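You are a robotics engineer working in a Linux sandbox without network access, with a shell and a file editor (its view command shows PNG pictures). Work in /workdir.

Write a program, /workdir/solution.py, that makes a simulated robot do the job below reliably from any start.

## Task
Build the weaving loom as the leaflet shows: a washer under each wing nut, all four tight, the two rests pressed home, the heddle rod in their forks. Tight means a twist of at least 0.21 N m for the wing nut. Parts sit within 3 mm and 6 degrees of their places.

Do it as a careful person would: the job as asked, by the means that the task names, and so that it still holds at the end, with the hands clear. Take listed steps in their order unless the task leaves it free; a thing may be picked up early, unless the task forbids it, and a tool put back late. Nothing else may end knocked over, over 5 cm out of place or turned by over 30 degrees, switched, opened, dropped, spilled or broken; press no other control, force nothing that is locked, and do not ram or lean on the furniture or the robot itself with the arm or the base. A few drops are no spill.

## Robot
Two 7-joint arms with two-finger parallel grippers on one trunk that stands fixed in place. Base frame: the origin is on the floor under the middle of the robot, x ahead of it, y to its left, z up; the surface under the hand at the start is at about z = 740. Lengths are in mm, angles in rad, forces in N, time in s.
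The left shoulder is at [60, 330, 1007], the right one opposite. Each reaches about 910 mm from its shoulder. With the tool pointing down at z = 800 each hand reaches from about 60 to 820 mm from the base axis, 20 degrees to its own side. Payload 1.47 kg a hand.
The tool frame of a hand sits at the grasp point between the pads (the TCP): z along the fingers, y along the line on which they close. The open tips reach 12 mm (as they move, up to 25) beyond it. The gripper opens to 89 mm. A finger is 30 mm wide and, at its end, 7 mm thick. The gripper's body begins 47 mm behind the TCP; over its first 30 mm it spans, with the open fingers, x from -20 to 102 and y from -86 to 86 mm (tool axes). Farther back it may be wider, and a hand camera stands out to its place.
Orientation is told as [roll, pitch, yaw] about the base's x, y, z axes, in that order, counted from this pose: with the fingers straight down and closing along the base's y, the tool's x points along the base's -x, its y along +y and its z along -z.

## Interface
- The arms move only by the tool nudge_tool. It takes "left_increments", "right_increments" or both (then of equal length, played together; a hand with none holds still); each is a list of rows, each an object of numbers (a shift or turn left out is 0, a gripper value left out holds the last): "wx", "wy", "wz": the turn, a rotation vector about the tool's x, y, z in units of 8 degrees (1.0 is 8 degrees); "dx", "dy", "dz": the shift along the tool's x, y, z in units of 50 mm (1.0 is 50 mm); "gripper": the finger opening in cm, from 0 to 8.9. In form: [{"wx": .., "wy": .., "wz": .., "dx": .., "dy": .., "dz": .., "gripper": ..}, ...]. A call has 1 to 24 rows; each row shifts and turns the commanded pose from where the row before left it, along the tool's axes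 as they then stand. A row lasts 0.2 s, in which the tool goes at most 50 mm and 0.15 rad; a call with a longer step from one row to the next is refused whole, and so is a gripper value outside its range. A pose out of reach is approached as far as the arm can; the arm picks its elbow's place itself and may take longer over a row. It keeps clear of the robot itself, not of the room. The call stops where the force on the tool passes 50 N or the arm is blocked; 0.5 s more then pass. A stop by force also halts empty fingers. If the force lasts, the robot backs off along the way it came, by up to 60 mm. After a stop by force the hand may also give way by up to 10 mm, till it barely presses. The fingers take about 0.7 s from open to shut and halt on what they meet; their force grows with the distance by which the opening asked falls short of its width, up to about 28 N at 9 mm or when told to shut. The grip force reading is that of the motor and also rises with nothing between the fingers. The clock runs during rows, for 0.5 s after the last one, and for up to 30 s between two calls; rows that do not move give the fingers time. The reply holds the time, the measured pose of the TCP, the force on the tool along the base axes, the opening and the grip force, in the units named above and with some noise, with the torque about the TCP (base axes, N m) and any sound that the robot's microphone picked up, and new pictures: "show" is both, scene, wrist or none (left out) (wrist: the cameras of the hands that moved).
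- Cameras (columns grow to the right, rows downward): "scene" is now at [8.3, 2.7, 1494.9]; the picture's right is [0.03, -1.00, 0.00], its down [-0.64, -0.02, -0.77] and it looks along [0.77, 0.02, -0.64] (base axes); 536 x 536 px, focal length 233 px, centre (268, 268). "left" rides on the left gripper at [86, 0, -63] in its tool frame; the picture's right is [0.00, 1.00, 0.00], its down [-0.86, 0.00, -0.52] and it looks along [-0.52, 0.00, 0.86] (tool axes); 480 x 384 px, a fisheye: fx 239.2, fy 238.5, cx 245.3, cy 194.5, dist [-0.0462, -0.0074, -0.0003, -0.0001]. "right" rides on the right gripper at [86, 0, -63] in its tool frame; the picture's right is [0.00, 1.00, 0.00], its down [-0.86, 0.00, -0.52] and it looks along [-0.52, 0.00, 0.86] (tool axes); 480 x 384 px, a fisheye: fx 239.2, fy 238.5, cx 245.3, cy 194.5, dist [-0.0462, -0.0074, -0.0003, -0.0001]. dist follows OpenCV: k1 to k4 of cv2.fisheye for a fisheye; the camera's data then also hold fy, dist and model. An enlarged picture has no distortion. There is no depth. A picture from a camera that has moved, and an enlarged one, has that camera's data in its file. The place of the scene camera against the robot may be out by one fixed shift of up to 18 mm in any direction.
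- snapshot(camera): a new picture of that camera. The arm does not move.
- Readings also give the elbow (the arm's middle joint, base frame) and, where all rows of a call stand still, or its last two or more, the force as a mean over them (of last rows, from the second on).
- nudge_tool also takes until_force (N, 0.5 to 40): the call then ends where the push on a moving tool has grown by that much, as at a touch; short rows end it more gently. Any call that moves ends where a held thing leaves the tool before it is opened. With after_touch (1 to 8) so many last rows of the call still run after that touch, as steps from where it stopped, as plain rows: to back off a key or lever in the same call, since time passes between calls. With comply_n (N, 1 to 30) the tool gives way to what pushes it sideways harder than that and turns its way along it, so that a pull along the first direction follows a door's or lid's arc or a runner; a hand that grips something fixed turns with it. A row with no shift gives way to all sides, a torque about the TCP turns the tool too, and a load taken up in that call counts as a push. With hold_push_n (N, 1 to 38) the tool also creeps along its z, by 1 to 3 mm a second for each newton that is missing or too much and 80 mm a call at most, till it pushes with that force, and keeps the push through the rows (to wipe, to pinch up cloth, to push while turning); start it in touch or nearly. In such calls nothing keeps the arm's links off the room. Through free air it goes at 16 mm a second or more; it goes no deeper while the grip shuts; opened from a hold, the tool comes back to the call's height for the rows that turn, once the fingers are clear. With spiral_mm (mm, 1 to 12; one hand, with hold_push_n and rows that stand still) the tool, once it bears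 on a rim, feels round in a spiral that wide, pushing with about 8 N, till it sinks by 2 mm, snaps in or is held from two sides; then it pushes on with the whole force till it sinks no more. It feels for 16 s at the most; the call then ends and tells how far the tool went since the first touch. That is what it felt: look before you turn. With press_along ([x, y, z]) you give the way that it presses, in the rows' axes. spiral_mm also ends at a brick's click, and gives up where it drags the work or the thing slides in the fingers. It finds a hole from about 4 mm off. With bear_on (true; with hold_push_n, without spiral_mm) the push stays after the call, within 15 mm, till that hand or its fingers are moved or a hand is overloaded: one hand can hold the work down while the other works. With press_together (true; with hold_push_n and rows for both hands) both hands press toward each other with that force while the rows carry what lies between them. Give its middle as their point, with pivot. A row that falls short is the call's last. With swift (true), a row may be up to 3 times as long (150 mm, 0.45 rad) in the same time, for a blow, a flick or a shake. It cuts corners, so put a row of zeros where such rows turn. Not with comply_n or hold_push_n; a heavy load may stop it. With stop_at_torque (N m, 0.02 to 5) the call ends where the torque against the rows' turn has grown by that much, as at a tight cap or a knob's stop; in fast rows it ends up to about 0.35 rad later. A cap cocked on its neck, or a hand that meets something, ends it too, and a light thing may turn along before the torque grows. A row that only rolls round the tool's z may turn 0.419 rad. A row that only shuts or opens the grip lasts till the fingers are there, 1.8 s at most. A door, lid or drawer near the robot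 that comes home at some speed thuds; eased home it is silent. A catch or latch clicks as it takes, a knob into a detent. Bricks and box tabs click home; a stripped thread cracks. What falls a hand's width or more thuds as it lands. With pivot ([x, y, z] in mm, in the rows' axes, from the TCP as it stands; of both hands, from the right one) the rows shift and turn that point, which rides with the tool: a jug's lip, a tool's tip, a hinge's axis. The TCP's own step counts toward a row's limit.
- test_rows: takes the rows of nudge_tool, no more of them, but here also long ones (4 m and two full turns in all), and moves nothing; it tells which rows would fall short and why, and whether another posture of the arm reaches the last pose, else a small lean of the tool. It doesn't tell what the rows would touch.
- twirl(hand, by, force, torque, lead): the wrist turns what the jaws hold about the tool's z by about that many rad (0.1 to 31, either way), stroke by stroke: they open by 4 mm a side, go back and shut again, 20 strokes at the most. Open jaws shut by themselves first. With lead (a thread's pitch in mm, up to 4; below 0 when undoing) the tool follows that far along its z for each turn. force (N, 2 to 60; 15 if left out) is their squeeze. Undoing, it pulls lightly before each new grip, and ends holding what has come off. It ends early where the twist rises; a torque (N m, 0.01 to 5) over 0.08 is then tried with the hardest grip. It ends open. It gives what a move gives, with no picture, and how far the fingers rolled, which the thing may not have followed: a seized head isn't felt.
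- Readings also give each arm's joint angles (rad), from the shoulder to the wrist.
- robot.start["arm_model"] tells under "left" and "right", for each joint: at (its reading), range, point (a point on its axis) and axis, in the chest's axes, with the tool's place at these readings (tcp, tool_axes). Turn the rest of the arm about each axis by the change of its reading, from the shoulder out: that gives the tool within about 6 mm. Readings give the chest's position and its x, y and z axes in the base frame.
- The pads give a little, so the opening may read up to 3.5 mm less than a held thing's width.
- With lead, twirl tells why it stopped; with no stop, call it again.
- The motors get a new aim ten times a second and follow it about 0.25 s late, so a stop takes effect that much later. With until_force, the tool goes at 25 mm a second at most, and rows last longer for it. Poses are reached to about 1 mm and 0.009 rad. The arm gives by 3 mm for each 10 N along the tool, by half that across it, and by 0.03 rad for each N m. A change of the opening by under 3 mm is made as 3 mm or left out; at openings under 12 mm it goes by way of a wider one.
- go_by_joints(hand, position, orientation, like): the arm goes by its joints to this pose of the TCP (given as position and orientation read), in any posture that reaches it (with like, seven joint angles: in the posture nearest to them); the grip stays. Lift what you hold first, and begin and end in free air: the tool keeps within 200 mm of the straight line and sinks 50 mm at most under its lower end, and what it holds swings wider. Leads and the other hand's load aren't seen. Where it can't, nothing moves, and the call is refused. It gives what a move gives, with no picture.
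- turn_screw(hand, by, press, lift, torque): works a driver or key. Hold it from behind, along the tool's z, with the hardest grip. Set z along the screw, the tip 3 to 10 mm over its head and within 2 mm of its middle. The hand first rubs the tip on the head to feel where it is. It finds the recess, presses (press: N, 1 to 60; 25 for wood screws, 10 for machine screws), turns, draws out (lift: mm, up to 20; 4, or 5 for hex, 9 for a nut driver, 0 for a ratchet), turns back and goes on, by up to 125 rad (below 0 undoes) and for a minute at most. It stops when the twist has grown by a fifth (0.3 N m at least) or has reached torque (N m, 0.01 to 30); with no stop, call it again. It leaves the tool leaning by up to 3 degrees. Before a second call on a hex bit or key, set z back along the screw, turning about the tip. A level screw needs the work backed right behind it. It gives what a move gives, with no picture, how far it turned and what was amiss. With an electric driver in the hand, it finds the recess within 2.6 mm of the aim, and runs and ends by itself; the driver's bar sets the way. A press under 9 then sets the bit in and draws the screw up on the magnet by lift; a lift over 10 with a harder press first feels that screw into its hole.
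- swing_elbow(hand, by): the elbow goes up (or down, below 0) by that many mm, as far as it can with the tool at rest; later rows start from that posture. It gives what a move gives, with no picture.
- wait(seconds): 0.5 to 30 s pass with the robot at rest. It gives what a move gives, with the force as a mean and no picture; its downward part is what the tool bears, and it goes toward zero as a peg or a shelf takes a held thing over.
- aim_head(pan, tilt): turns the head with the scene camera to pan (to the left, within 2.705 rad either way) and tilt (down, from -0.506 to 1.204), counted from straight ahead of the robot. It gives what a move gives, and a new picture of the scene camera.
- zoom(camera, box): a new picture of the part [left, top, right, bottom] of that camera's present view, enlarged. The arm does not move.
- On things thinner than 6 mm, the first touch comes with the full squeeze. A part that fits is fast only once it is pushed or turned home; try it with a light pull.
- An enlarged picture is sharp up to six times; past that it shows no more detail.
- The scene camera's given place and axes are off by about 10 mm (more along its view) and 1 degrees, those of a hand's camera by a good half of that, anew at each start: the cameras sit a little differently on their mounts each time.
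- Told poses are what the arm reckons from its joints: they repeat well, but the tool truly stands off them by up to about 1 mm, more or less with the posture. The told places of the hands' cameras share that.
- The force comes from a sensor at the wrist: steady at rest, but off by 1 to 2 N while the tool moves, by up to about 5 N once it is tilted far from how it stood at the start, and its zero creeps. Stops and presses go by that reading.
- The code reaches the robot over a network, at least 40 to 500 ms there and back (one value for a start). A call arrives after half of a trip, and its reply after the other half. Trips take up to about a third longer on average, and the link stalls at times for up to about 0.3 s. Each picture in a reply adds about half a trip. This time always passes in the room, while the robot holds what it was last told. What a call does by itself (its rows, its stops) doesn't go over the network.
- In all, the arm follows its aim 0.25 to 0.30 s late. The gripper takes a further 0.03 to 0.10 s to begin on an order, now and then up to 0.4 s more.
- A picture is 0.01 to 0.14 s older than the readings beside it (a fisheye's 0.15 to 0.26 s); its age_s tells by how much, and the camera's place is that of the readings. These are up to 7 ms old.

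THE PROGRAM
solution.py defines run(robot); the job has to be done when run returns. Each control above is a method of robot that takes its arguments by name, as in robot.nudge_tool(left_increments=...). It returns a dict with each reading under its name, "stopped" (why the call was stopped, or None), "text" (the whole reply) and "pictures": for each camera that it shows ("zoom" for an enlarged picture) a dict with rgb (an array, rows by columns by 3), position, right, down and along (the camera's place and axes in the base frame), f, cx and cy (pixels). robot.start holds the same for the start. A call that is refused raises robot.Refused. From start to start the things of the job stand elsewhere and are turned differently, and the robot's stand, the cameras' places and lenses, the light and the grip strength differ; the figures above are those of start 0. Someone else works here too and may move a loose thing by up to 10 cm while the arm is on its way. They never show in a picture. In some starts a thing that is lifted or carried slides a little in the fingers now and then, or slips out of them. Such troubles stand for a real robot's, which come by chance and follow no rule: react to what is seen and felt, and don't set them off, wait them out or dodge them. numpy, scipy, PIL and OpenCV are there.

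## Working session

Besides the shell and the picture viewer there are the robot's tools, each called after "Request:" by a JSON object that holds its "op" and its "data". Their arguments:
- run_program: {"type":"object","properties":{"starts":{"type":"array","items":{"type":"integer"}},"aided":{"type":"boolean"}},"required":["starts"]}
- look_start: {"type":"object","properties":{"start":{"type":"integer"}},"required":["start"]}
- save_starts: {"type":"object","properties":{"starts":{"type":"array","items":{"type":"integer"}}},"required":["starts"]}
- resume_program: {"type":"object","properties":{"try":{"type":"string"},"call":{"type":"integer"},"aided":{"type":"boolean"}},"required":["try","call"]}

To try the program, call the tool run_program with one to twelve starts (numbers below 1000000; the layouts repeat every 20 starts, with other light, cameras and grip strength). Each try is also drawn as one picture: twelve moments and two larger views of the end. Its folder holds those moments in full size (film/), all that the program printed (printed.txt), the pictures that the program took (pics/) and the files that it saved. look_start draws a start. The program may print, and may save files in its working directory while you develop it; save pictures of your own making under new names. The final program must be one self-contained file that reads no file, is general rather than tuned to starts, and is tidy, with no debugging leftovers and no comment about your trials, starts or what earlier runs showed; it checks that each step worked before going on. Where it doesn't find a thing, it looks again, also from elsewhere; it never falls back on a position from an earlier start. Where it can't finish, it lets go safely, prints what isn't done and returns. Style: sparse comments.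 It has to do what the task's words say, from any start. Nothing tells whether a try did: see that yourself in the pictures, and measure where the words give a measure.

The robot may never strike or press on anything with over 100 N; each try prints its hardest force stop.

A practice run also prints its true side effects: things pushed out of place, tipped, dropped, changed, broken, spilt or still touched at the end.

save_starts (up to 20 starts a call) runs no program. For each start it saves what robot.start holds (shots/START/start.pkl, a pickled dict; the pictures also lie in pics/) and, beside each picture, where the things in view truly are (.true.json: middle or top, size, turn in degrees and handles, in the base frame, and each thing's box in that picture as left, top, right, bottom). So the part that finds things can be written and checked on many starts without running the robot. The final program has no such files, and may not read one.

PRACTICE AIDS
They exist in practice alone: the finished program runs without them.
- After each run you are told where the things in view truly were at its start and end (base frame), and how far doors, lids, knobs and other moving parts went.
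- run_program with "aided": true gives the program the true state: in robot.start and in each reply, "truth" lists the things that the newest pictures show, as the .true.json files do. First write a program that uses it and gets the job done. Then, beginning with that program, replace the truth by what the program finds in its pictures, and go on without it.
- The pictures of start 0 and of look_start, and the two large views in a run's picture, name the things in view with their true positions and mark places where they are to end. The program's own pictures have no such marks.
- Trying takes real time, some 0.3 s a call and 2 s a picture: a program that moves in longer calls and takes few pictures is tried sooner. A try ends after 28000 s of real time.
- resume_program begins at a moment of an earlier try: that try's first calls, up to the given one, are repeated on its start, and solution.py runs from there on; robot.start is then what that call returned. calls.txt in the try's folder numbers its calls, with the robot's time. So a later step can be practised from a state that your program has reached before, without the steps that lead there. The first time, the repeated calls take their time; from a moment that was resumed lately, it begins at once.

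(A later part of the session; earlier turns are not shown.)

```bash
cd /workdir; cat job.py
```

```text
from work import *

BEAM_TOP = RAIL_H + BEAM_H
CORNERS = np.array([(s * HOLE_X, t * STUD_X, STUD_TOP) for s in (1, -1) for t in (1, -1)])
PLACES = [(kind, slot) for kind in (rail, beam, washer, nut, rest, rod) for slot in range(kind.count)]
PINCH_Z = 11 + tip_depth(2.5)
SNUG, TIGHT, TWIST_PER_RAD, HOLD_DOWN = 0.11, 0.35, 0.5, 26
PATIENCE_S = 3300


def any_way(place):
    return [(0.0, frame(rz(a), place)) for a in np.arange(12) * np.pi / 6]


def narrowing(shear):
    """The share of their distance that the rails keep when the frame is sheared by so much."""
    return np.sqrt(np.maximum(1 - (shear / (2 * HOLE_X)) ** 2, 0.1))


def upright(thing):
    return thing.T[2, 2] > 0.98


class Frame(Worker):
    """Keeps track of what is built. The site has the rails along its y; slots count from far to near and from left to right."""

    site = checked = None

    def mounted(self, kind, slot):
        return next((t for t in self.bench.all(kind, built=True) if t.slot == slot), None)

    def built(self):
        return [t for t in self.bench.things[1:] if t.built]

    def tight_nuts(self):
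        return [t for t in self.bench.all(nut) if t.fast]

    @property
    def stage(self):
        return len(self.built()), len(self.tight_nuts())

    def mount(self, thing, slot):
        thing.built, thing.slot = True, slot
        thing.offset = inv(self.place(thing.kind, slot)) @ thing.T

    def stud_tops(self):
        return np.array([top for side in (0, 1) for top in
                         sorted(apply(self.mounted(rail, side).T, [(s * STUD_X, 0, STUD_TOP) for s in (1, -1)]), key=lambda p: -p[1])])

    def place(self, kind, slot):
        """Where a part belongs, as the rails lie now."""
        if kind is rail:
            return self.site @ frame(p=(HOLE_X, -HOLE_X)[slot] * X) @ QUARTER
        if kind is rest:
            return self.mounted(rail, slot).T @ frame(p=RAIL_H * UP)
        tops = self.stud_tops()
        if kind in (washer, nut):
            return frame(p=tops[slot] + (BEAM_TOP + WASHER_H * (kind is nut) - STUD_TOP) * UP)
        a, b = tops[[slot, slot + 2]] if kind is beam else (tops[:2].mean(0), tops[2:].mean(0))
        return frame(heading(a - b), (a + b) / 2 + (RAIL_H + 28 * (kind is rod) - STUD_TOP) * UP)

    def follow_rails(self, poses):
        """Puts the rails at these poses, and the site and all that is built on them to suit."""
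        for side, T in enumerate(poses):
            self.mounted(rail, side).T = T
        tops = self.stud_tops()
        self.site = frame(heading(tops[0] - tops[1]), np.r_[tops[:2, :2].mean(0), BOARD_Z]) @ inv(QUARTER) @ frame(p=-HOLE_X * X)
        for t in self.built():
            t.T = t.T if t.kind is rail else self.place(t.kind, t.slot) @ t.offset

    def framed(self):
        return len(self.bench.all(beam, built=True)) == 2

    def layout(self):
        """The middle and the yaw of the two rails, and how far the near one lies to the left of the far one."""
        far, near = (self.mounted(rail, side).T for side in (0, 1))
        yaw = np.mean([wrap(yaw_of(T) - np.pi / 2, np.pi) for T in (far, near)])
        return np.r_[(far + near)[:2, 3] / 2, yaw, (near - far)[:3, 3] @ rz(yaw) @ Y]

    def lay_out(self, x, y, yaw, shear):
        poses = [frame(rz(yaw), [x, y, BOARD_Z]) @ frame(p=[s * HOLE_X * narrowing(shear), -s * shear / 2, 0]) @ QUARTER for s in (1, -1)]
        self.follow_rails([nearer_way(T, self.mounted(rail, side).T) for side, T in enumerate(poses)])

    def locate(self, views):
        """Finds the frame by its colours, wherever it was pushed."""
        best, rng, layers = self.layout(), np.random.default_rng(0), []
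        corner, across = best[:2] - 320, np.linspace(-1, 1, 4)
        on_rails = [(s * HOLE_X + 15 * u, v) for s in (1, -1) for u in across for v in np.linspace(-95, 95, 11)]
        on_beams = [(u, (STUD_X, -STUD_X)[t.slot] + 14 * v) for t in self.bench.all(beam, built=True)
                    for u in np.linspace(-109, 109, 11) for v in across]
        for kind, points, z in ((rail, on_rails, 0), (rail, on_rails, RAIL_H), (beam, on_beams, RAIL_H), (beam, on_beams, BEAM_TOP)):
            P = grid(*(np.arange(c, c + 640, 2.0) for c in corner), BOARD_Z + z)
            layers.append((top_view(views, P, lambda view, Q: evidence(view, kind, Q, [])), *np.transpose(points)))

        def scores(trials):
            x, y, yaw, shear = trials.T[..., None]
            found = []
            for level, u, v in layers:
                at = x + 1j * y + np.exp(1j * yaw) * (u * narrowing(shear) + 1j * (v - shear * u / (2 * HOLE_X)))
                found.append(sample(level, (np.stack([at.imag, at.real], -1) - corner[::-1]) / 2))
            return np.hstack(found).mean(1)

        for width in (60, 60, 60, 25, 25, 10, 10, 4, 4, 1.5):
            trials = np.vstack([best, best + rng.normal(size=(1500, 4)) * [width, width, width / 250, min(width, 5)]])
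            best = trials[scores(trials).argmax()]
        if scores(best[None])[0] < 0.25:
            raise Lost('the frame is not in sight')
        self.lay_out(*best)

    def refit(self, views, point, reach=4.0, around=45):
        """Moves the rails to suit these views of what lies around the point, the last view most closely."""
        if self.framed():
            self.lay_out(*self.layout())
        rails = [self.mounted(rail, side).T for side in (0, 1)]
        rails = [frame(rz(yaw_of(T)), np.r_[T[:2, 3], BOARD_Z]) for T in rails]
        centre, axes = frame(p=point), self.site[:3, :3]
        shares = [(T[:3, 3] - point) @ axes[:, 0] / (2 * HOLE_X) for T in rails]
        near = self.bench.near(point, around + 45)
        parts = [t for t in near if t in self.built() and t.kind is not nut and t.gap(point)[0] < around]
        sights = [[v.behind([t for t in near if t is not own]) for v in views] for own in parts]
        askew = [(v.tool - views[-1].tool)[:3, 1] for v in views]

        def move(x):
            whole = nudged(centre, np.r_[x[:3], 0, 0, x[3]]) @ inv(centre)
            self.follow_rails([whole @ nudged(T, share * np.r_[axes[:, :2] @ x[4:6], 0, 0, x[6]]) for T, share in zip(rails, shares)])

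        def place(x):
            move(x)
            play = {beam: np.r_[x[8:10], 0], washer: np.r_[x[10:12], 0]}
            return [(v, t.kind.shape, shifted(t.T, play.get(t.kind, 0) + x[7] * by))
                    for t, sight in zip(parts, sights) for v, by in zip(sight, askew)]

        loose = 0.4 if self.framed() else reach
        best, most = np.zeros(12), 0.35 * self.strictness
        for wide, tinted in ((reach, 0.6), (reach, 0), (3 * reach, 0.6)):
            x, met = fit(place, [wide, wide, 1.2, 0.4 * wide, loose, wide, loose, 0.7, 0.6, 0.6, 0.3, 0.3], wide, rounds=8, tinted=tinted)
            best, most = (x, met) if met > most + 0.05 else (best, most)
            if most > 0.7:
                break
        move(best)
        if not best.any():
            raise Lost('the frame is not where it was')

    def gauge(self, views, kind, slot):
        """The pose of a part at that place in these views, or None if they show none."""
        known, home = self.mounted(kind, slot), self.place(kind, slot)
        if kind is nut:
            starts, spread, reach = [lifted(home, h) @ frame(rz(k * np.pi / 6)) for h in (1.5, 6) for k in range(6)], [0.3, 0.3, 3, 0, 0, 20], 3
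        elif kind is rest:
            starts, spread, reach = [lifted(home, h) for h in (0, 4, 8)], [0.5, 0.5, 3, 1, 1, 1], 2
        else:
            starts, spread, reach = [known.T if kind is rail else home], [0.7, 0.7, 0.5, 0, 0, 0.3], 1.5
        T, met = max((self.bench.fit(views, Thing(kind, T), spread, reach, [known], rounds=8, tinted=0) for T in starts), key=lambda f: f[1])
        if kind is nut:
            met = 1.3 * np.sqrt(met * max(agreement(view, Thing(nut, T), []) for view in views))
        return T if met > 0.35 else None

    def covered(self, thing):
        under_nut = thing.kind is washer and self.mounted(nut, thing.slot)
        return under_nut or any(t.middle[2] > thing.middle[2] + 1 and t.gap(thing.points).min() < 2 for t in self.built())

    def audit(self):
        """Looks straight down on the rails: measures them and sees what is on them; gives the parts that are gone."""
        tops = self.stud_tops()
        spots = [tops[0], tops[:2].mean(0), tops[1], tops[3], tops[2:].mean(0), tops[2]]
        spots = spots if len(self.built()) >= PLACES.index((rest, 0)) else [spots[k] for k in (0, 2, 3, 5)]
        stands = {hand: [hand.eye_pose(spot, (0, 0.5, -0.5)[self.surveys % 3], 135) for spot in spots] for hand in self.hands}
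        hand = max(self.hands, key=lambda h: min(h.arm.slack(T) for T in stands[h]))
        self.go(hand, hand.above(stands[hand][0], 0), opening=89)
        views = []
        for spot, stand in zip(spots, stands[hand]):
            hand.insist(hand.move(hand.above(stand, 0), pause=2))
            views.append(hand.look(spot - 20 * UP, 42))
        self.refit(views, self.site[:3, 3], 4, 200)
        gone = [t for t in self.built() if not t.fast and not self.covered(t) and self.gauge(views, t.kind, t.slot) is None]
        self.bench.things = [t for t in self.bench.things if t not in gone]
        for kind, slot in PLACES[2:]:
            if not self.mounted(kind, slot) and all(self.mounted(*place) for place in PLACES[:PLACES.index((kind, 0))]):
                T = self.gauge(views, kind, slot)
                if T is not None:
                    self.bench.things.append(Thing(kind, T))
                    self.mount(self.bench.things[-1], slot)
        self.checked = self.stage
        return gone

    def check(self):
        for thing in self.audit():
            raise Lost(f'a {thing.kind.name} is not in its place')

    def take_stock(self, views):
        self.checked = None
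        self.bench.things = [t for t in self.bench.things if t.built]
        if self.bench.all(beam):
            self.locate(views)
            self.refit(views, self.site[:3, 3], 4, 200)
        else:
            for thing in self.built():
                thing.T, met = self.bench.fit(views, thing, [4, 4, 0.3, 0.1, 0.1, 2], 4)
                thing.built = met > 0.5
        if len(self.bench.all(rail, built=True)) == 2:
            self.audit()
        super().take_stock(views)


class Loom(Frame):
    """The steps of the job."""

    def begin(self):
        def cost(site):
            x, y = (site[:3, 3] - self.bench.board[:3, 3])[:2]
            blocking = sum(self.in_the_way(t, site) for t in self.bench.things[1:])
            return 0.4 * max(20 - self.slack_at(apply(site, CORNERS)), 0) + blocking + abs(x + 55) / 50 + abs(y - 30) / 200

        self.prepare()
        sites = (self.bench.board @ frame(p=[x, y, 0]) for x in (-68, -62, -55) for y in range(-20, 150, 10))
        self.site = self.first_site = min(sites, key=cost)
        self.slides = Counter()

    def slack_at(self, tops):
        tools = frames(pointing(0), tops + 35 * UP)
        return np.max([hand.arm.slack(tools) for hand in self.hands], 0).min()

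    def in_the_way(self, thing, site):
        return (not thing.built and thing.kind is not rail
                and (np.abs(apply(inv(site), thing.points)[:, :2]) < [HOLE_X + 24, 146]).all(1).any())

    def lay_rail(self):
        """Lays a rail, or first clears one thing out of its way."""
        for kind in {t.kind for t in self.bench.things if self.in_the_way(t, self.site)}:
            self.loose(kind)
        blocking = [t for t in self.bench.things if self.in_the_way(t, self.site)]
        slots = [side for side in (0, 1) if not self.mounted(rail, side)]
        if blocking:
            return self.put_aside(blocking[0])
        if len(self.loose(rail)) < len(slots):
            raise Lost('a rail is missing')
        options = []
        for thing, side in product(self.loose(rail), slots):
            place = Thing(rail, self.place(rail, side))
            if all(place.gap(t.points).min() > 5 for t in self.bench.all(rail) if t is not thing):
                carry = self.planner.carries(thing, thing.T, either_way(place.T), GRIPS[rail])
                options.append((carry.cost if carry else 99, thing, side))
        if not options:
            return self.put_aside(min(self.loose(rail), key=lambda t: t.middle[0]))
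        _, thing, side = min(options, key=lambda o: o[0])
        self.put(self.fetch(rail, either_way(self.place(rail, side)), suits=lambda t: t is thing), 0.35)
        self.mount(thing, side)
        self.site = nearer_way(thing.T, self.place(rail, side)) @ inv(self.place(rail, side)) @ self.site
        self.checked = None

    def askew(self):
        """Whether the near rail lies off its place beside the far one."""
        count, tight = self.stage
        if self.framed():
            share = abs(self.shear()) / (3.5 if count < 9 else {0: 1.6, 1: 2.4}.get(tight, 2.8))
        else:
            share = max(abs(self.shear()) / 3.5, np.abs((apply(inv(self.site), self.stud_tops()) - CORNERS)[2:, 0]).max() / 1.5)
        return share > 1 + self.slides[count] / 8

    def astray(self):
        """Whether the frame has been turned, or pushed to where it is hard to reach."""
        count, tight = self.stage
        turned = abs(yaw_of(inv(self.first_site) @ self.site)) > 0.2 + self.slides[count] / 30
        needed = min(self.slack_at(apply(self.first_site, CORNERS)) - 10, 10) - 2 * self.slides[count]
        return self.framed() and tight < 4 and (turned or self.slack_at(self.stud_tops()) < needed)

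    def shear(self):
        """How far the near rail has to move along its length."""
        return (self.place(rail, 1) - self.mounted(rail, 1).T)[:3, 3] @ self.site[:3, 1]

    def square(self):
        drift = (self.first_site - self.site)[:3, 3] @ self.site[:3, 1]
        if self.astray() and abs(drift) > 20:
            self.slide_frame(drift)
        else:
            if self.tight_nuts() and not self.astray():
                self.loosen_nuts()
                self.check()
            self.slide_rail()
        self.slides[self.stage[0]] += 1

    def slide(self, thing, change):
        """Grips a part of the frame and moves it so over the board; gives its pose before that, or None if the grip failed."""
        self.checked = None
        carry = self.planner.carries(thing, thing.T, [(0, thing.T)], GRIPS[thing.kind])
        carry = carry and self.approach(carry)
        if not (carry and self.clasp(carry)):
            return None
        hand, start = carry.hand, thing.T
        self.regard(hand)
        tool = change @ carry.tool @ carry.grasp @ inv(hand.grasp)
        tool = frame(rz(yaw_of(tool @ inv(hand.pose))) @ hand.pose[:3, :3], np.r_[tool[:2, 3], hand.pose[2, 3]])
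        hand.insist(hand.move(tool, step=1 + np.linalg.norm(tool - hand.pose) / 20, pause=1))
        hand.settle(tool, 0.3, STUD_X)
        self.let_go(hand, carry.release)
        return start

    def slide_rail(self):
        """Slides the near rail until the frame is square, or with the whole frame back to where that was begun."""
< truncated lines 300-352 >
...a part that was let go is in its place, and counts it as built if so."""
        hand, thing.T = self.busy[0], nearer_way(self.place(thing.kind, slot), thing.T)
        self.mount(thing, slot)
        if self.gauge(self.pictures_of(hand, thing), thing.kind, slot) is None:
            thing.built = False
            raise Lost(f'a {thing.kind.name} is not in its place')

    def lay_beam(self, end):
        carry = self.fetch(beam, either_way(self.place(beam, end)))
        hand, entry = carry.hand, STUD_TOP - RAIL_H

        def tool():
            return nearer_way(self.place(beam, end), carry.goal) @ inv(hand.grasp)

        for _ in range(3):
            self.go(hand, hand.above(shifted(tool(), (-90, 90)[end] * self.site[:3, 1]), entry + 60))
            self.regard(hand)
            tops = self.stud_tops()[[end, end + 2]]
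            self.refit([hand.look(top - 10 * UP, 30) for top in tops], tops.mean(0), 3, HOLE_X)
            hand.insist(hand.move(lifted(tool(), entry + 22)))
            self.line_up(hand, tool(), entry + 3, 0.3)
            if self.ease_in(hand, lifted(tool(), entry - 7), 2, 4) and self.lower(hand, tool(), 1.0, force=7) < 6:
                self.let_go(hand, carry.release, 70)
                return self.set_in(carry.thing, end)
            self.rise(hand, entry + 20)
        raise Trouble('a beam does not go onto its studs')

    def put_washer(self, corner):
        carry = self.fetch(washer, any_way(self.stud_tops()[corner] - 6 * UP))
        hand, thing = carry.hand, carry.thing
        for _ in range(3):
            self.go(hand, hand.above(carry.goal @ inv(hand.grasp), 35))
            self.sight_stud(hand, corner, hand.winding)
            tool = frame(rz(yaw_of(thing.T)), self.stud_tops()[corner]) @ inv(hand.grasp)
            depth = min(apply(tool, np.vstack(finger_parts(hand.opening)))[:, 2].min() - BOARD_Z - BEAM_TOP - 1, 7)
            if depth < 3.3:
                raise Trouble('a washer has slid in the fingers')
            self.line_up(hand, tool, 3, 0.3)
            if self.ease_in(hand, lifted(tool, -depth), max(depth - 4, 1.2), 4.5):
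                self.let_go(hand, carry.release, 30)
                return self.set_in(thing, corner)
            self.rise(hand, 25)
        raise Trouble('a washer does not go onto its stud')

    def start_nut(self, corner):
        """Sets a wing nut on the stud and screws it on, or first stands one on its foot."""
        goals = any_way(self.stud_tops()[corner])
        if not self.planner.cheapest(self.loose(nut, upright), lambda thing: goals, [NUT_WINGS]):
            return self.put(self.fetch(nut, self.planner.upright_goals()))
        carry = self.fetch(nut, goals, [NUT_WINGS], upright)
        hand, thing = carry.hand, carry.thing
        for _ in range(3):
            self.go(hand, hand.above(carry.goal @ inv(carry.grasp), 30))
            if self.gauge(self.sight_stud(hand, corner, 1.8)[1:], washer, corner) is None:
                raise Lost('a washer is not in its place')
            if np.linalg.norm(hand.grasp[:2, 3]) > 4.5 or not upright(thing):
                raise Trouble('a wing nut has slid in the fingers')
            tool = shifted(hand.aim, self.stud_tops()[corner] - apply(hand.aim, hand.grasp[:3, 3]))
            self.line_up(hand, tool, 2.5, 0.3)
            if self.ease_in(hand, lifted(tool, -5), 3, 3) or self.caught(hand):
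                hand.load = None
                self.mount(thing, corner)
                return self.screw_on(corner, hand)
            self.rise(hand, 25)
        raise Trouble('a wing nut does not go onto its stud')

    def pinch_nut(self, corner, winding=1.8):
        """Takes a nut on its stud by the wings, with the wrist wound to about that angle."""
        thing = self.mounted(nut, corner)
        tool = frame(pointing(0), self.place(nut, corner)[:3, 3] + PINCH_Z * UP)
        hand = max(self.hands, key=lambda h: min(h.arm.slack(tool), 40) + 20 * (h in self.busy))
        self.go(hand, hand.above(tool, 35), opening=AROUND_NUT)
        views = []
        for angle in (winding - 1.5, winding):
            hand.insist(hand.follow(hand.wound(angle), pause=2))
            views.append(hand.look(thing.middle, 26))
        self.refit(views, thing.middle, 3)
        T = self.gauge(views, nut, corner)
        if T is None:
            raise Lost('a wing nut is not to be seen on its stud')
        thing.T = frame(rz(yaw_of(T)), np.r_[self.stud_tops()[corner][:2], T[2, 3]])
        hand.insist(hand.follow(hand.rolled(-wrap(yaw_of(T) - yaw_of(hand.aim) + 0.6, np.pi) + 0.6), pause=1))
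        tool = frame(hand.aim[:3, :3], thing.T[:3, 3] + PINCH_Z * UP)
        self.line_up(hand, tool, 20)
        if self.lower(hand, tool) > 2:
            raise Trouble('the hand does not get around a wing nut')
        hand.in_air = hand.felt
        hand.grip(0)
        return hand

    def grip_anew(self, hand, place):
        """Lets go of the wings, goes back by half a turn if the wrist has room for that, and pinches them again.

        Tells how much higher than at that place it had to grip to stay clear of the hub.
        """
        hand.aim = hand.pose
        back = frame(rz(yaw_of(hand.pose)) @ np.diag([1, -1, -1]), place)
        poses = [back @ frame(rz(-np.pi * k / 8)) for k in range(1 + 8 * (hand.winding < -0.3))]
        hand.insist(hand.follow([hand.aim] + poses, pause=2, openings={0: AROUND_NUT}))
        hand.in_air = hand.felt
        for raised in (0, 2, 4):
            hand.follow([shifted(hand.aim, place + raised * UP - hand.pose[:3, 3])], pause=2, openings={2: 0})
            if 1.5 < hand.opening < 4:
                return raised
            hand.grip(AROUND_NUT)
        raise Lost('the wings of a nut are not between the fingers')

    def screw_on(self, corner, hand=None):
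        """Runs a nut down by half turns and tightens it; the first nut is left loose until the frame has been checked."""
        first, hand = hand and not self.tight_nuts(), hand or self.pinch_nut(corner)
        thing, seat = self.mounted(nut, corner), self.place(nut, corner)[:3, 3]
        gap = min(thing.T[2, 3] - seat[2], 5.5)
        for _ in range(26):
            twist = hand.wring(HOLD_DOWN, self.tightening(hand)) if thing.snug else 0
            thing.fast = twist >= TIGHT
            if thing.fast:
                print(f'Wing nut {corner + 1} is tight at {twist:.2f} N m.')
                break
            start, axis = hand.winding, apply(inv(hand.pose), thing.T[:3, 3]) * [1, 1, 0]
            aside = np.linalg.norm(axis) > 1.8
            stroke = hand.rolled(min(start + 2.8, np.pi), 0.135 if gap < 1.4 or aside else 0.41, axis * aside)
            thing.snug = bool(hand.follow(stroke, hold_push_n=4, stop_at_torque=SNUG))
            gap = max(gap - (start - hand.winding) / 6, 0)
            thing.T = frame(rz(yaw_of(hand.pose)), seat + gap * UP)
            self.mount(thing, corner)
            if thing.snug and first and gap < 1.4:
                hand.follow(hand.rolled(-0.4, 0.2))
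                break
            gap += self.grip_anew(hand, seat + (gap + PINCH_Z) * UP) / 2
        else:
            raise Trouble('a wing nut does not get tight')
        thing.T = frame(rz(yaw_of(hand.pose)), seat)
        self.mount(thing, corner)
        self.let_go(hand, AROUND_NUT, 30)

    def tightening(self, hand):
        """The steps by which the pinched nut is turned on until it is tight, or is found to be loose still."""
        start, twist = hand.winding, 0.0
        while twist < TIGHT and hand.winding > -2.5 and start - hand.winding < (0.9 if twist < 0.1 else 1.8):
            yield np.clip((TIGHT + 0.04 - twist) / TWIST_PER_RAD, 0.1, 0.4) if twist else 0.2
            twist = hand.borne[3]

    def loosen_nuts(self):
        self.checked = None
        for thing in self.tight_nuts():
            hand = self.pinch_nut(thing.slot, 0.3)
            thing.fast, thing.snug = False, True
            hand.wring(HOLD_DOWN, (-0.3, -0.7))
            self.let_go(hand, AROUND_NUT, 30)

    def put_rest(self, side):
        carry = self.fetch(rest, either_way(lifted(self.place(rest, side), 3)))
        hand, thing, snaps = carry.hand, carry.thing, carry.hand.snaps

        def tool():
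            return nearer_way(self.place(rest, side), carry.goal) @ inv(hand.grasp)

        for _ in range(3):
            self.go(hand, hand.above(tool(), 55))
            middle = self.place(rest, side)[:3, 3]
            self.refit([hand.look(middle, 35)], middle, 3)
            self.regard(hand)
            self.line_up(hand, tool(), 14.5)
            if hand.snaps > snaps or self.ease_in(hand, lifted(tool(), 8), 1.5, 6) or hand.snaps > snaps or self.caught(hand):
                if hand.snaps == snaps:
                    self.lower(hand, tool(), force=15)
                thing.T, thing.fast = tool() @ hand.grasp, hand.snaps > snaps
                self.mount(thing, side)
                return self.let_go(hand, carry.release)
            self.rise(hand, 25)
        raise Trouble('a rest does not go into its holes')

    def press_rest(self, side):
        """Presses on the fork, harder and harder, until the rest snaps home."""
        thing = self.mounted(rest, side)

        def tool():
            return frame(pointing(yaw_of(self.site)), self.place(rest, side)[:3, 3] + (REST_H + tip_depth(24)) * UP)

        hand = max(self.hands, key=lambda h: min(h.arm.slack(tool()), 40) + 20 * (h in self.busy))
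        self.go(hand, hand.above(tool(), 45), opening=24)
        self.find_rest(hand, side)
        self.line_up(hand, tool(), 20)
        snaps = hand.snaps
        self.lower(hand, tool(), 2)
        for force in (12, 20, 28, 38):
            if hand.snaps == snaps:
                hand.follow([hand.aim] * 8, hold_push_n=force)
                hand.aim = hand.pose
        if hand.snaps == snaps:
            hand.shift(-16 * UP, step=0.7, until_force=40)
        self.rise(hand, 45)
        if hand.snaps > snaps or self.find_rest(hand, side) < 2:
            thing.T, thing.fast = nearer_way(self.place(rest, side), thing.T), True
            self.mount(thing, side)

    def find_rest(self, hand, side):
        """Measures a rest on its rail; tells how high it stands over its place."""
        middle = self.mounted(rest, side).middle
        views = [hand.look(middle, 40)]
        self.refit(views, middle, 3)
        T = self.gauge(views, rest, side)
        if T is None:
            raise Lost('a rest is not in its place')
        return (T - self.place(rest, side))[2, 3]

    def put_rod(self):
        carry = self.fetch(rod, either_way(self.place(rod, 0)))
        hand = carry.hand

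        def tool():
            return nearer_way(self.place(rod, 0), carry.goal) @ inv(hand.grasp)

        self.go(hand, hand.above(shifted(tool(), -70 * self.site[:3, 1]), 60))
        self.regard(hand)
        middles = np.array([self.mounted(rest, side).middle for side in (0, 1)])
        self.refit([hand.look(middle, 36) for middle in middles], middles.mean(0), 3, HOLE_X)
        hand.insist(hand.move(lifted(tool(), 40)))
        self.line_up(hand, tool(), 18, 0.4)
        if not self.ease_in(hand, tool(), 2.5, 5):
            raise Trouble('the rod does not go into the forks')
        self.let_go(hand, carry.release, 70)
        self.set_in(carry.thing, 0)

    def undone(self):
        """What is still to do, in order: words, step and its arguments."""
        if self.site is None:
            yield 'find the parts', self.begin
            return
        for side in range(2):
            if not self.mounted(rail, side):
                yield f'lay rail {side + 1}', self.lay_rail
        count, tight = self.stage
        if len(self.bench.all(rail, built=True)) == 2:
            if self.checked is None or (self.checked != self.stage and (count in (2, 8, 9, 12, len(PLACES)) and tight in (0, 4) or tight == 1)):
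                yield 'check the frame', self.check
            elif self.checked == self.stage and (self.askew() or self.astray()):
                yield 'square the frame', self.square
        for end in range(2):
            if not self.mounted(beam, end):
                yield f'lay beam {end + 1}', self.lay_beam, end
        for corner in (0, 2, 1, 3):
            if not self.mounted(washer, corner):
                yield f'put on washer {corner + 1}', self.put_washer, corner
        for corner in range(4):
            if not self.mounted(nut, corner):
                yield f'screw on wing nut {corner + 1}', self.start_nut, corner
            elif not self.mounted(nut, corner).fast:
                yield f'tighten wing nut {corner + 1}', self.screw_on, corner
        for side in range(2):
            if not self.mounted(rest, side):
                yield f'set in rest {side + 1}', self.put_rest, side
            elif not self.mounted(rest, side).fast:
                yield f'press home rest {side + 1}', self.press_rest, side
        if not self.mounted(rod, 0):
            yield 'lay the heddle rod in the forks', self.put_rod

    def free_hands(self):
        for hand in self.hands:
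            if hand.load and not hand.load.built:
                self.put_back(hand)
            elif hand.opening < 85:
                hand.load = None
                hand.grip(max(hand.opening + 5, AROUND_NUT * (hand.opening < 12)))
            if hand.pose[2, 3] < SWING_Z:
                self.rise(hand, 50)

    def build(self):
        """Does step after step; after a mishap it puts down what it holds and looks at everything anew."""
        tries, mishaps, upset = Counter(), Counter(), False
        while True:
            words, step, *arguments = next(self.undone(), (None, None))
            count = self.site is not None and len(self.built())
            tries[words, upset, count] += 1
            if step is None or tries[words, upset, count] > 12 or self.state['time_s'] > PATIENCE_S:
                return
            self.strictness = max(1 - 0.1 * mishaps[count], 0.6)
            try:
                if upset:
                    self.free_hands()
                    if self.site is not None:
                        self.survey()
                else:
                    step(*arguments)
                upset = False
            except MISHAPS as trouble:
                print(f'{words}: {trouble}')
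                mishaps[count] += 1
                upset = True

    def withdraw(self):
        for _ in range(3):
            try:
                self.free_hands()
                for hand in self.busy:
                    self.park(hand)
                return
            except MISHAPS as trouble:
                print(trouble)


def run(robot):
    loom = Loom(robot)
    loom.build()
    loom.withdraw()
    left = [words for words, *_ in loom.undone()]
    print('Not done: ' + ', '.join(left) if left else 'The loom is built.')
```

```bash
cd /workdir; cat work.py
```

```text
from plan import *

AROUND_NUT, DRAG_N = 42, 12


def righted(thing):
    """Its pose once it has rocked onto its foot."""
    rim = frame(p=thing.points[thing.points[:, 2].argmin()])
    rock = turn(unit(np.cross(thing.T[:3, 2], UP)) * np.arccos(min(thing.T[2, 2], 1)))
    return rim @ frame(rock) @ inv(rim) @ thing.T


class Worker:
    """Finds, takes and puts down things with either hand."""

    def __init__(self, robot):
        self.robot, self.state = robot, dict(robot.start)
        self.hands = [Hand(robot, self.state, name) for name in ('left', 'right')]
        self.busy = list(self.hands)
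        self.bench = self.planner = self.carry = None
        self.surveys, self.strictness = 0, 1.0

    def park(self, hand):
        hand.travel(frame(pointing(0, 0.1), [380, 520 * hand.side, 980]), self.bench.wall if self.bench else np.inf)

    def go(self, hand, goal, **how):
        for other in self.busy:
            if other is not hand:
                self.park(other)
        self.busy = [hand]
        try:
            hand.travel(goal, self.bench.wall, **how)
        except Refusal:
            if hand.load:
                self.planner.failed.append((hand, self.carry.goal @ inv(self.carry.grasp)))
            raise

    def prepare(self):
        try:
            self.bench = Bench([View(picture) for picture in self.state['pictures'].values()])
        except Trouble:
            views = []
            for hand in self.hands:
                hand.travel(frame(pointing(0, 0.2), [480, 280 * hand.side, 1080]))
                views.append(hand.view(self.robot.snapshot(camera=hand.name)['pictures'][hand.name]))
            self.bench = Bench(views)
        self.planner = Planner(self.bench, self.hands)
        for hand in self.hands:
            hand.study_fingers()
        self.busy, views = [], []
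        for hand in self.hands:
            middle = apply(self.bench.board, [-70, 330 * hand.side, 0])
            self.go(hand, hand.above(hand.eye_pose(middle, 2.2 * hand.side, 200), 0), opening=89)
            side = [hand.look(middle + [x, 0, 0], 130) for x in (-40, 160)]
            tiles = self.overview(hand, 0)
            board = refine(side + tiles, BOARD, self.bench.board, [20, 20, 0, 0, 0, 3], 25, step=12)[0]
            hand.fix, self.bench.holders.T, _ = hand.fit_mount(hand.fix, 5, [side, tiles], board)
            hand.cast = self.bench.cast(tiles)
            for view in tiles:
                view.T, view.cast = view.told @ hand.fix, hand.cast
            views += tiles
        self.take_stock(views)

    def overview(self, hand, variant):
        """Enlarged pictures of the hand's half of the table; each variant is taken from another place."""
        x, y, yaw = ((-130, 250, 0), (-180, 150, 0.7), (-150, 330, -0.7))[variant % 3]
        place = apply(self.bench.board, [x, y * hand.side, 310])
        self.go(hand, hand.above(frame(pointing(yaw * hand.side, 0.2), place), 0), opening=89)
        return [hand.look(apply(self.bench.board, [x, y * hand.side, 0]), 125 + 35 * abs(yaw))
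                for x in (-290, -70, 110) for y in (110, 330, 520)]

    def survey(self):
        self.surveys += 1
        self.take_stock([view for hand in self.hands for view in self.overview(hand, self.surveys)])

    def take_stock(self, views):
        bench = self.bench
        bench.things = [t for t in bench.things if t.built]
        for kind in (rail, beam, rod, nut, rest, washer):
            bench.search(views, kind, kind.count - len(bench.all(kind)), bench.board[:2, 3] - [420, 560], (600, 1170))

    def pictures_of(self, hand, thing):
        if thing.kind.radius < 60:
            return [hand.look(thing.points, 9)]
        along = thing.kind.points[:, 0]
        return [hand.look(thing.points[s * along > 20], 8) for s in (1, -1)]

    def inspect(self, hand, thing):
        """Measures where a loose thing lies from where the hand is."""
        bench, views = self.bench, self.pictures_of(hand, thing)
        if thing.kind in LYING:
            found, sure = bench.best_pose(views, thing.kind, thing.middle, [thing], guesses=[thing.T])
            T, good = found.T, sure > (0.25 if same_turn(found.T[:3, :3], thing.T[:3, :3], 0.15) else 0.4) * self.strictness
        else:
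            T, met = bench.close_pose(views, thing)
            good = met > 0.55 * self.strictness
        if not good:
            raise Lost(f'a {thing.kind.name} is not where it was')
        thing.T, thing.studied = T, True

    def stand_over(self, point, height):
        """Brings a hand's camera so high over the point, and gives that hand."""
        stands = [(min(hand.arm.slack(T), 60) + 20 * (hand in self.busy) - 18 * abs(yaw), hand, hand.above(T, 0))
                  for hand, yaw in product(self.hands, both(0.7, 1.4, 2.1)) for T in [hand.eye_pose(point + 25 * rz(yaw) @ X, yaw, height)]]
        for _, hand, stand in sorted(stands, key=lambda s: -s[0]):
            if hand.arm.posture(stand) is not None:
                break
        self.go(hand, stand, opening=89)
        return hand

    def study(self, thing):
        """Looks closely, from two sides, at a small thing and those of its kind next to it."""
        bench, kind = self.bench, thing.kind
        group = [t for t in bench.all(kind, built=False) if not t.studied and np.linalg.norm(t.middle - thing.middle) < 2 * kind.radius]
        points = np.vstack([t.points for t in group])
        hand = self.stand_over(points.mean(0), 160)
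        views = [hand.look(points, 0.6 * kind.radius)]
        aside = max((hand.aim @ frame(p=70 * s * Y) for s in (1, -1)), key=hand.arm.slack)
        hand.insist(hand.move(hand.above(aside, 0), pause=2))
        views.append(hand.look(points, 0.6 * kind.radius))
        bench.things = [t for t in bench.things if t not in group]
        found = bench.search(views, kind, len(group), points.min(0)[:2] - 15, np.ptp(points, axis=0)[:2] + 30)
        for t in found:
            guesses = [old.T for old in (t, *group) if np.linalg.norm(old.middle - t.middle) < kind.radius]
            better, sure = bench.best_pose(views, kind, t.middle, [t], guesses=guesses)
            t.T, t.studied = better.T, sure > 0.25 * self.strictness
        if sum(t.studied for t in found) < len(group):
            raise Lost(f'a {kind.name} is not where it was')

    def regard(self, hand):
        """Measures how the load sits in the hand."""
        thing, views = hand.load, self.pictures_of(hand, hand.load)
        thing.T = views[0].tool @ hand.grasp
        T, met = self.bench.held_pose(views, thing, hand.opening < 5)
        if met < 0.55 * self.strictness:
            raise Lost(f'the {thing.kind.name} is not to be seen in the hand')
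        thing.T, hand.grasp = T, inv(views[0].tool) @ T

    def lower(self, hand, goal, beyond=0.0, force=3.5):
        """Goes down to the pose, slowly at last, and stops at a touch; tells how far above the pose it ends."""
        end = shifted(hand.aim, goal[:3, 3] - hand.pose[:3, 3])
        slow = lifted(end, min(4, hand.aim[2, 3] - end[2, 3]))
        hand.follow(hand.way(hand.aim, slow, 10) + hand.way(slow, lifted(end, -beyond), 1), until_force=force)
        return hand.pose[2, 3] - goal[2, 3]

    def ease_in(self, hand, goal, short, force):
        """Lowers the load to the pose, feeling around where it bears on a rim; tells whether it ends less than so short."""
        axes, centre = heading(hand.aim[:3, 0]), apply(goal, hand.grasp[:3, 3])
        ways = [np.r_[s * axes[:, k], 0, 0, 0] for k in (0, 1) for s in (1, -1, 0)]
        ways += [np.r_[0, 0, 0, 0, 0, 2 * s] for s in (1, -1, 0) if hand.load.kind is rest]
        for width in (0, 1.5, 2.5):
            if width:
                pressed = frame(p=-centre) @ lifted(hand.aim, -1.0)
                poses = [nudged(frame(p=centre), width * way) @ pressed for way in ways]
                hand.move(*(T for T in poses for _ in range(2)), until_force=15)
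            if self.lower(hand, goal, 0.5, force) < short:
                return True
        return False

    def caught(self, hand):
        """Lifts the load a little; where the frame comes up with it, sets it down again and tells so."""
        start = hand.pose
        hand.move(lifted(hand.aim, 8), step=2, pause=6)
        if hand.borne[2] > -0.6:
            return False
        self.lower(hand, start, 1.0)
        return True

    def snagged(self, hand):
        """Whether the load hangs on what is built."""
        near = self.bench.near(hand.load.middle, 30, [self.bench.holders])
        return hand.load.kind in LYING and any(t.built for t in near) and self.caught(hand)

    def line_up(self, hand, goal, height, within=0.35, **how):
        """Goes to that height straight above the pose, exactly; with a load it stops at a touch."""
        over = lifted(goal, height)
        hand.insist(hand.move(over, pause=1, **(dict(step=10, until_force=6) if hand.load else how)))
        hand.settle(over, within, hand.load.kind.radius if hand.load else 30)

    def rise(self, hand, height):
        goal = hand.above(hand.aim, height)
        for _ in range(4):
            first = lifted(hand.aim, min(10, height))
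            stopped = hand.follow(hand.way(hand.aim, first, 4) + hand.way(first, goal, 20), pause=2)
            if not stopped:
                break
        hand.insist(stopped)

    def approach(self, carry):
        """Looks at the thing from above its grip; gives the same carry for where it truly lies, if there is one."""
        hand, thing = carry.hand, carry.thing
        self.go(hand, hand.above(carry.tool, 70 if thing.kind.radius > 60 else 42), opening=carry.opening)
        self.inspect(hand, thing)
        exact = self.planner.carries(thing, thing.T, either_way(carry.goal), [carry.grip], [hand], carry.cost + 3)
        if exact and angle_of(exact.tool[:3, :3].T @ carry.tool[:3, :3]) < 0.4 and np.linalg.norm((exact.tool - carry.tool)[:3, 3]) < 60:
            return exact
        self.planner.failed.append((hand, carry.tool))
        return None

    def clasp(self, carry):
        """Goes down around the thing and grips it; tells whether that worked."""
        hand, grip = carry.hand, carry.grip
        self.line_up(hand, carry.tool, 35, openings={0: carry.opening})
        tips = apply(carry.tool, grip.lows)
        grounded = (tips[:, 2] - self.bench.ground(tips, 1.5)).min() < 0.8
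        for other in self.bench.near(carry.thing.middle, carry.thing.kind.radius + 5):
            other.studied &= other.gap(carry.thing.points).min() > 4
        height = self.lower(hand, carry.tool, 2.0 * grounded)
        if height < 2.5:
            if grounded and height < 0.5:
                hand.shift(1.5 * UP, pause=1)
            if grip is OVER_EDGE:
                hand.shift(6 * unit((carry.thing.middle - hand.pose[:3, 3]) * [1, 1, 0]), step=0.7, until_force=3)
            hand.grip(max(grip.width - 9, 0))
            if max(grip.width - 4, 1.5) < hand.opening < grip.width + 2:
                self.carry = carry
                hand.load, hand.grasp = carry.thing, inv(hand.pose) @ carry.tool @ carry.grasp
                hand.grasp[1, 3] = carry.grasp[1, 3]
                return True
            hand.grip(carry.opening)
        self.planner.failed.append((hand, carry.tool))
        self.rise(hand, 45)
        return False

    def take(self, carry):
        """Lifts the thing; gives the carry as it turned out, or None if the grip failed."""
        carry = self.approach(carry)
        if not (carry and self.clasp(carry)):
            return None
        if self.snagged(carry.hand):
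            self.let_go(carry.hand, carry.opening)
            raise Lost(f'a {carry.thing.kind.name} is fast on the frame')
        self.rise(carry.hand, 45)
        self.regard(carry.hand)
        return carry

    def let_go(self, hand, opening, height=50):
        hand.load = None
        hand.grip(opening)
        self.rise(hand, height)

    def put(self, carry, within=0.8):
        """Sets the load down at the carry's goal and sees how it lies."""
        hand, thing = carry.hand, carry.thing
        planned = carry.goal @ inv(carry.grasp)
        self.go(hand, hand.above(planned, 35))
        self.regard(hand)
        tool = carry.goal @ inv(hand.grasp)
        if thing.kind in LYING:
            held, within = planned @ hand.grasp, 3
            tool = shifted(planned, (self.planner.laid(thing.kind, held[:3, :3], apply(carry.goal, thing.kind.middle)) - held)[:3, 3])
        self.line_up(hand, tool, 10, within)
        beyond = 0.7 if thing.kind is nut else 2.0
        if self.lower(hand, tool, beyond) > 6 and self.lower(hand, tool, beyond, 7) > (9 if thing.kind in LYING else 6):
            raise Trouble(f'something is in the way of the {thing.kind.name}')
        self.let_go(hand, carry.release)
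        if thing.kind is nut and thing.T[2, 2] > 0.6:
            thing.T = righted(thing)
        try:
            self.inspect(hand, thing)
        except Lost:
            if thing.kind not in LYING:
                raise
            thing.studied = False

    def put_back(self, hand):
        """Sets the load down where it was taken, or failing that where it is."""
        try:
            if self.snagged(hand):
                self.let_go(hand, self.carry.opening)
            elif hand.pose[2, 3] > self.carry.tool[2, 3] + 3:
                self.go(hand, hand.above(self.carry.tool, 45))
                hand.insist(hand.move(lifted(self.carry.tool, 30)))
        except Trouble as trouble:
            print(trouble)
        if hand.load:
            P = hand.load.points
            self.lower(hand, lifted(hand.pose, -(P[:, 2] - self.bench.ground(P)).min()), 2.0)
            self.let_go(hand, self.carry.opening)

    def lay_over(self, carry):
        if carry := self.take(carry):
            self.put(carry)

    def put_aside(self, thing):
        self.put(self.fetch(thing.kind, self.planner.resting_goals(thing), suits=lambda t: t is thing))

    def make_room(self, things):
        """Moves one of the things, none of which can be gripped as needed, into the open, or moves what hems them in."""
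        planner = self.planner
        carry = things[0].kind is nut and planner.cheapest(things, lambda thing: planner.level_goals(), [NUT_ENDS], 8)
        for distance in (45, 90):
            stroke = None if carry or distance < 90 or things[0].kind is washer else planner.push(things)
            for kind in LYING:
                if not carry and not (stroke and stroke[0] < -2.5):
                    near = self.loose(kind, lambda t: t not in things and min(t.gap(thing.middle)[0] for thing in things) < distance)
                    carry = planner.cheapest(near, planner.resting_goals, GRIPS[kind])
        if carry:
            return self.lay_over(carry)
        if stroke is None:
            raise Trouble(f'there is no way to take a {things[0].kind.name}')
        self.push(*stroke[1:])

    def edge_out(self, thing):
        """Draws a washer that lies flat toward a corner of the board, or else an edge, over which its rim can be pinched."""
        planner, board, on_board = self.planner, self.bench.board, abs(thing.T[2, 3] - BOARD_Z) < 3
        corner = planner.on_corner(np.sign(apply(inv(board), thing.middle)[1]))
        lane = apply(board, box([-168], range(-440, -230, 5), [5]))
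        if on_board and self.drag(thing, planner.drags_to_corner(thing)):
            thing.T = frame(corner[:3, :3], thing.T[:3, 3])
        elif on_board and (blocking := [t for kind in LYING for t in self.loose(kind, lambda t: t.gap(lane).min() < 24)]):
            self.put_aside(blocking[0])
        elif carry := planner.cheapest([thing], lambda t: planner.resting_goals(t) + [(3.0, corner)], [OVER_EDGE]):
            self.lay_over(carry)
        elif not self.drag(thing, planner.drags_to_edge(thing)):
            self.make_room([thing])

    def find_flat(self, hand, thing):
        """Measures where a flat washer lies against the edges around it."""
        bench, view = self.bench, hand.look(thing.middle, 40)
        bench.measure_edges(view, thing)
        bench.things.remove(thing)
        found = bench.search([view], washer, 1, thing.middle[:2] - 35, (70, 70))
        if not found:
            raise Lost('a washer is not where it was')
        bench.things[-1] = thing
        thing.T, thing.studied = frame(thing.T[:3, :3], found[0].T[:3, 3]), True

    def drag(self, thing, ways):
        """Draws a flat washer one of these ways under the finger tips; tells whether any of them was open."""
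        stroke = self.planner.drag(thing, ways)
        if stroke is None:
            return False
        hand, tool, d, length = stroke
        thing.T = frame(heading(d), thing.T[:3, 3])
        if length > 0.5:
            self.go(hand, hand.above(tool, 45), opening=0)
            self.line_up(hand, tool, 8, 0.5)
            hand.rest()
            hand.in_air = hand.felt
            if self.lower(hand, tool, 2.5, 2.5) < 2.5:
                hand.rub(DRAG_N, length * d)
                thing.T = shifted(thing.T, (hand.pose - tool)[:3, 3] * [1, 1, 0])
            else:
                self.planner.failed.append((hand, tool))
            self.rise(hand, 50)
            hand.grip(AROUND_NUT)
            self.find_flat(hand, thing)
        return True

    def push(self, thing, hand, touch, d, length):
        start = shifted(touch, -5 * d)
        self.go(hand, hand.above(start, 45), opening=0)
        self.line_up(hand, start, 40, 0.6)
        self.planner.failed.append((hand, start))
        if self.lower(hand, start, force=2.5) < 2:
            hand.shift((length - (hand.pose - touch)[:3, 3] @ d) * d, step=4, until_force=10)
            thing.T = shifted(thing.T, max((hand.pose - touch)[:3, 3] @ d, 0) * d)
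            hand.shift(-4 * d)
        self.rise(hand, 45)
        for other in self.bench.near(thing.middle, 50):
            other.studied = False

    def loose(self, kind, suits=lambda thing: True):
        """The loose things of a kind; those that may lie in any way have been looked at closely."""
        while kind in LYING and any(not t.studied for t in self.bench.all(kind, built=False)):
            self.study(next(t for t in self.bench.all(kind, built=False) if not t.studied))
        return [t for t in self.bench.all(kind, built=False) if suits(t)]

    def fetch(self, kind, goals, grips=None, suits=lambda thing: True):
        """Ends with a thing of the kind in a hand, in a grip that suits one of the (cost, pose) goals."""
        for _ in range(16 if kind is washer else 10):
            things = self.loose(kind, suits)
            if not things:
                raise Lost(f'a {kind.name} is missing')
            carry, final = self.planner.first_carry(things, goals, grips or GRIPS[kind])
            if carry is None:
                flat = [t for t in things if kind is washer and abs(t.T[2, 3] - BOARD_Z - STRIP_H) > 3]
                if flat and not flat[0].studied:
                    self.find_flat(self.stand_over(flat[0].middle, 140), flat[0])
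                self.edge_out(flat[0]) if flat else self.make_room(things)
                continue
            carry = self.take(carry)
            if carry and final:
                return carry
            if carry:
                self.put(carry)
        raise Trouble(f'a {kind.name} could not be taken')
```

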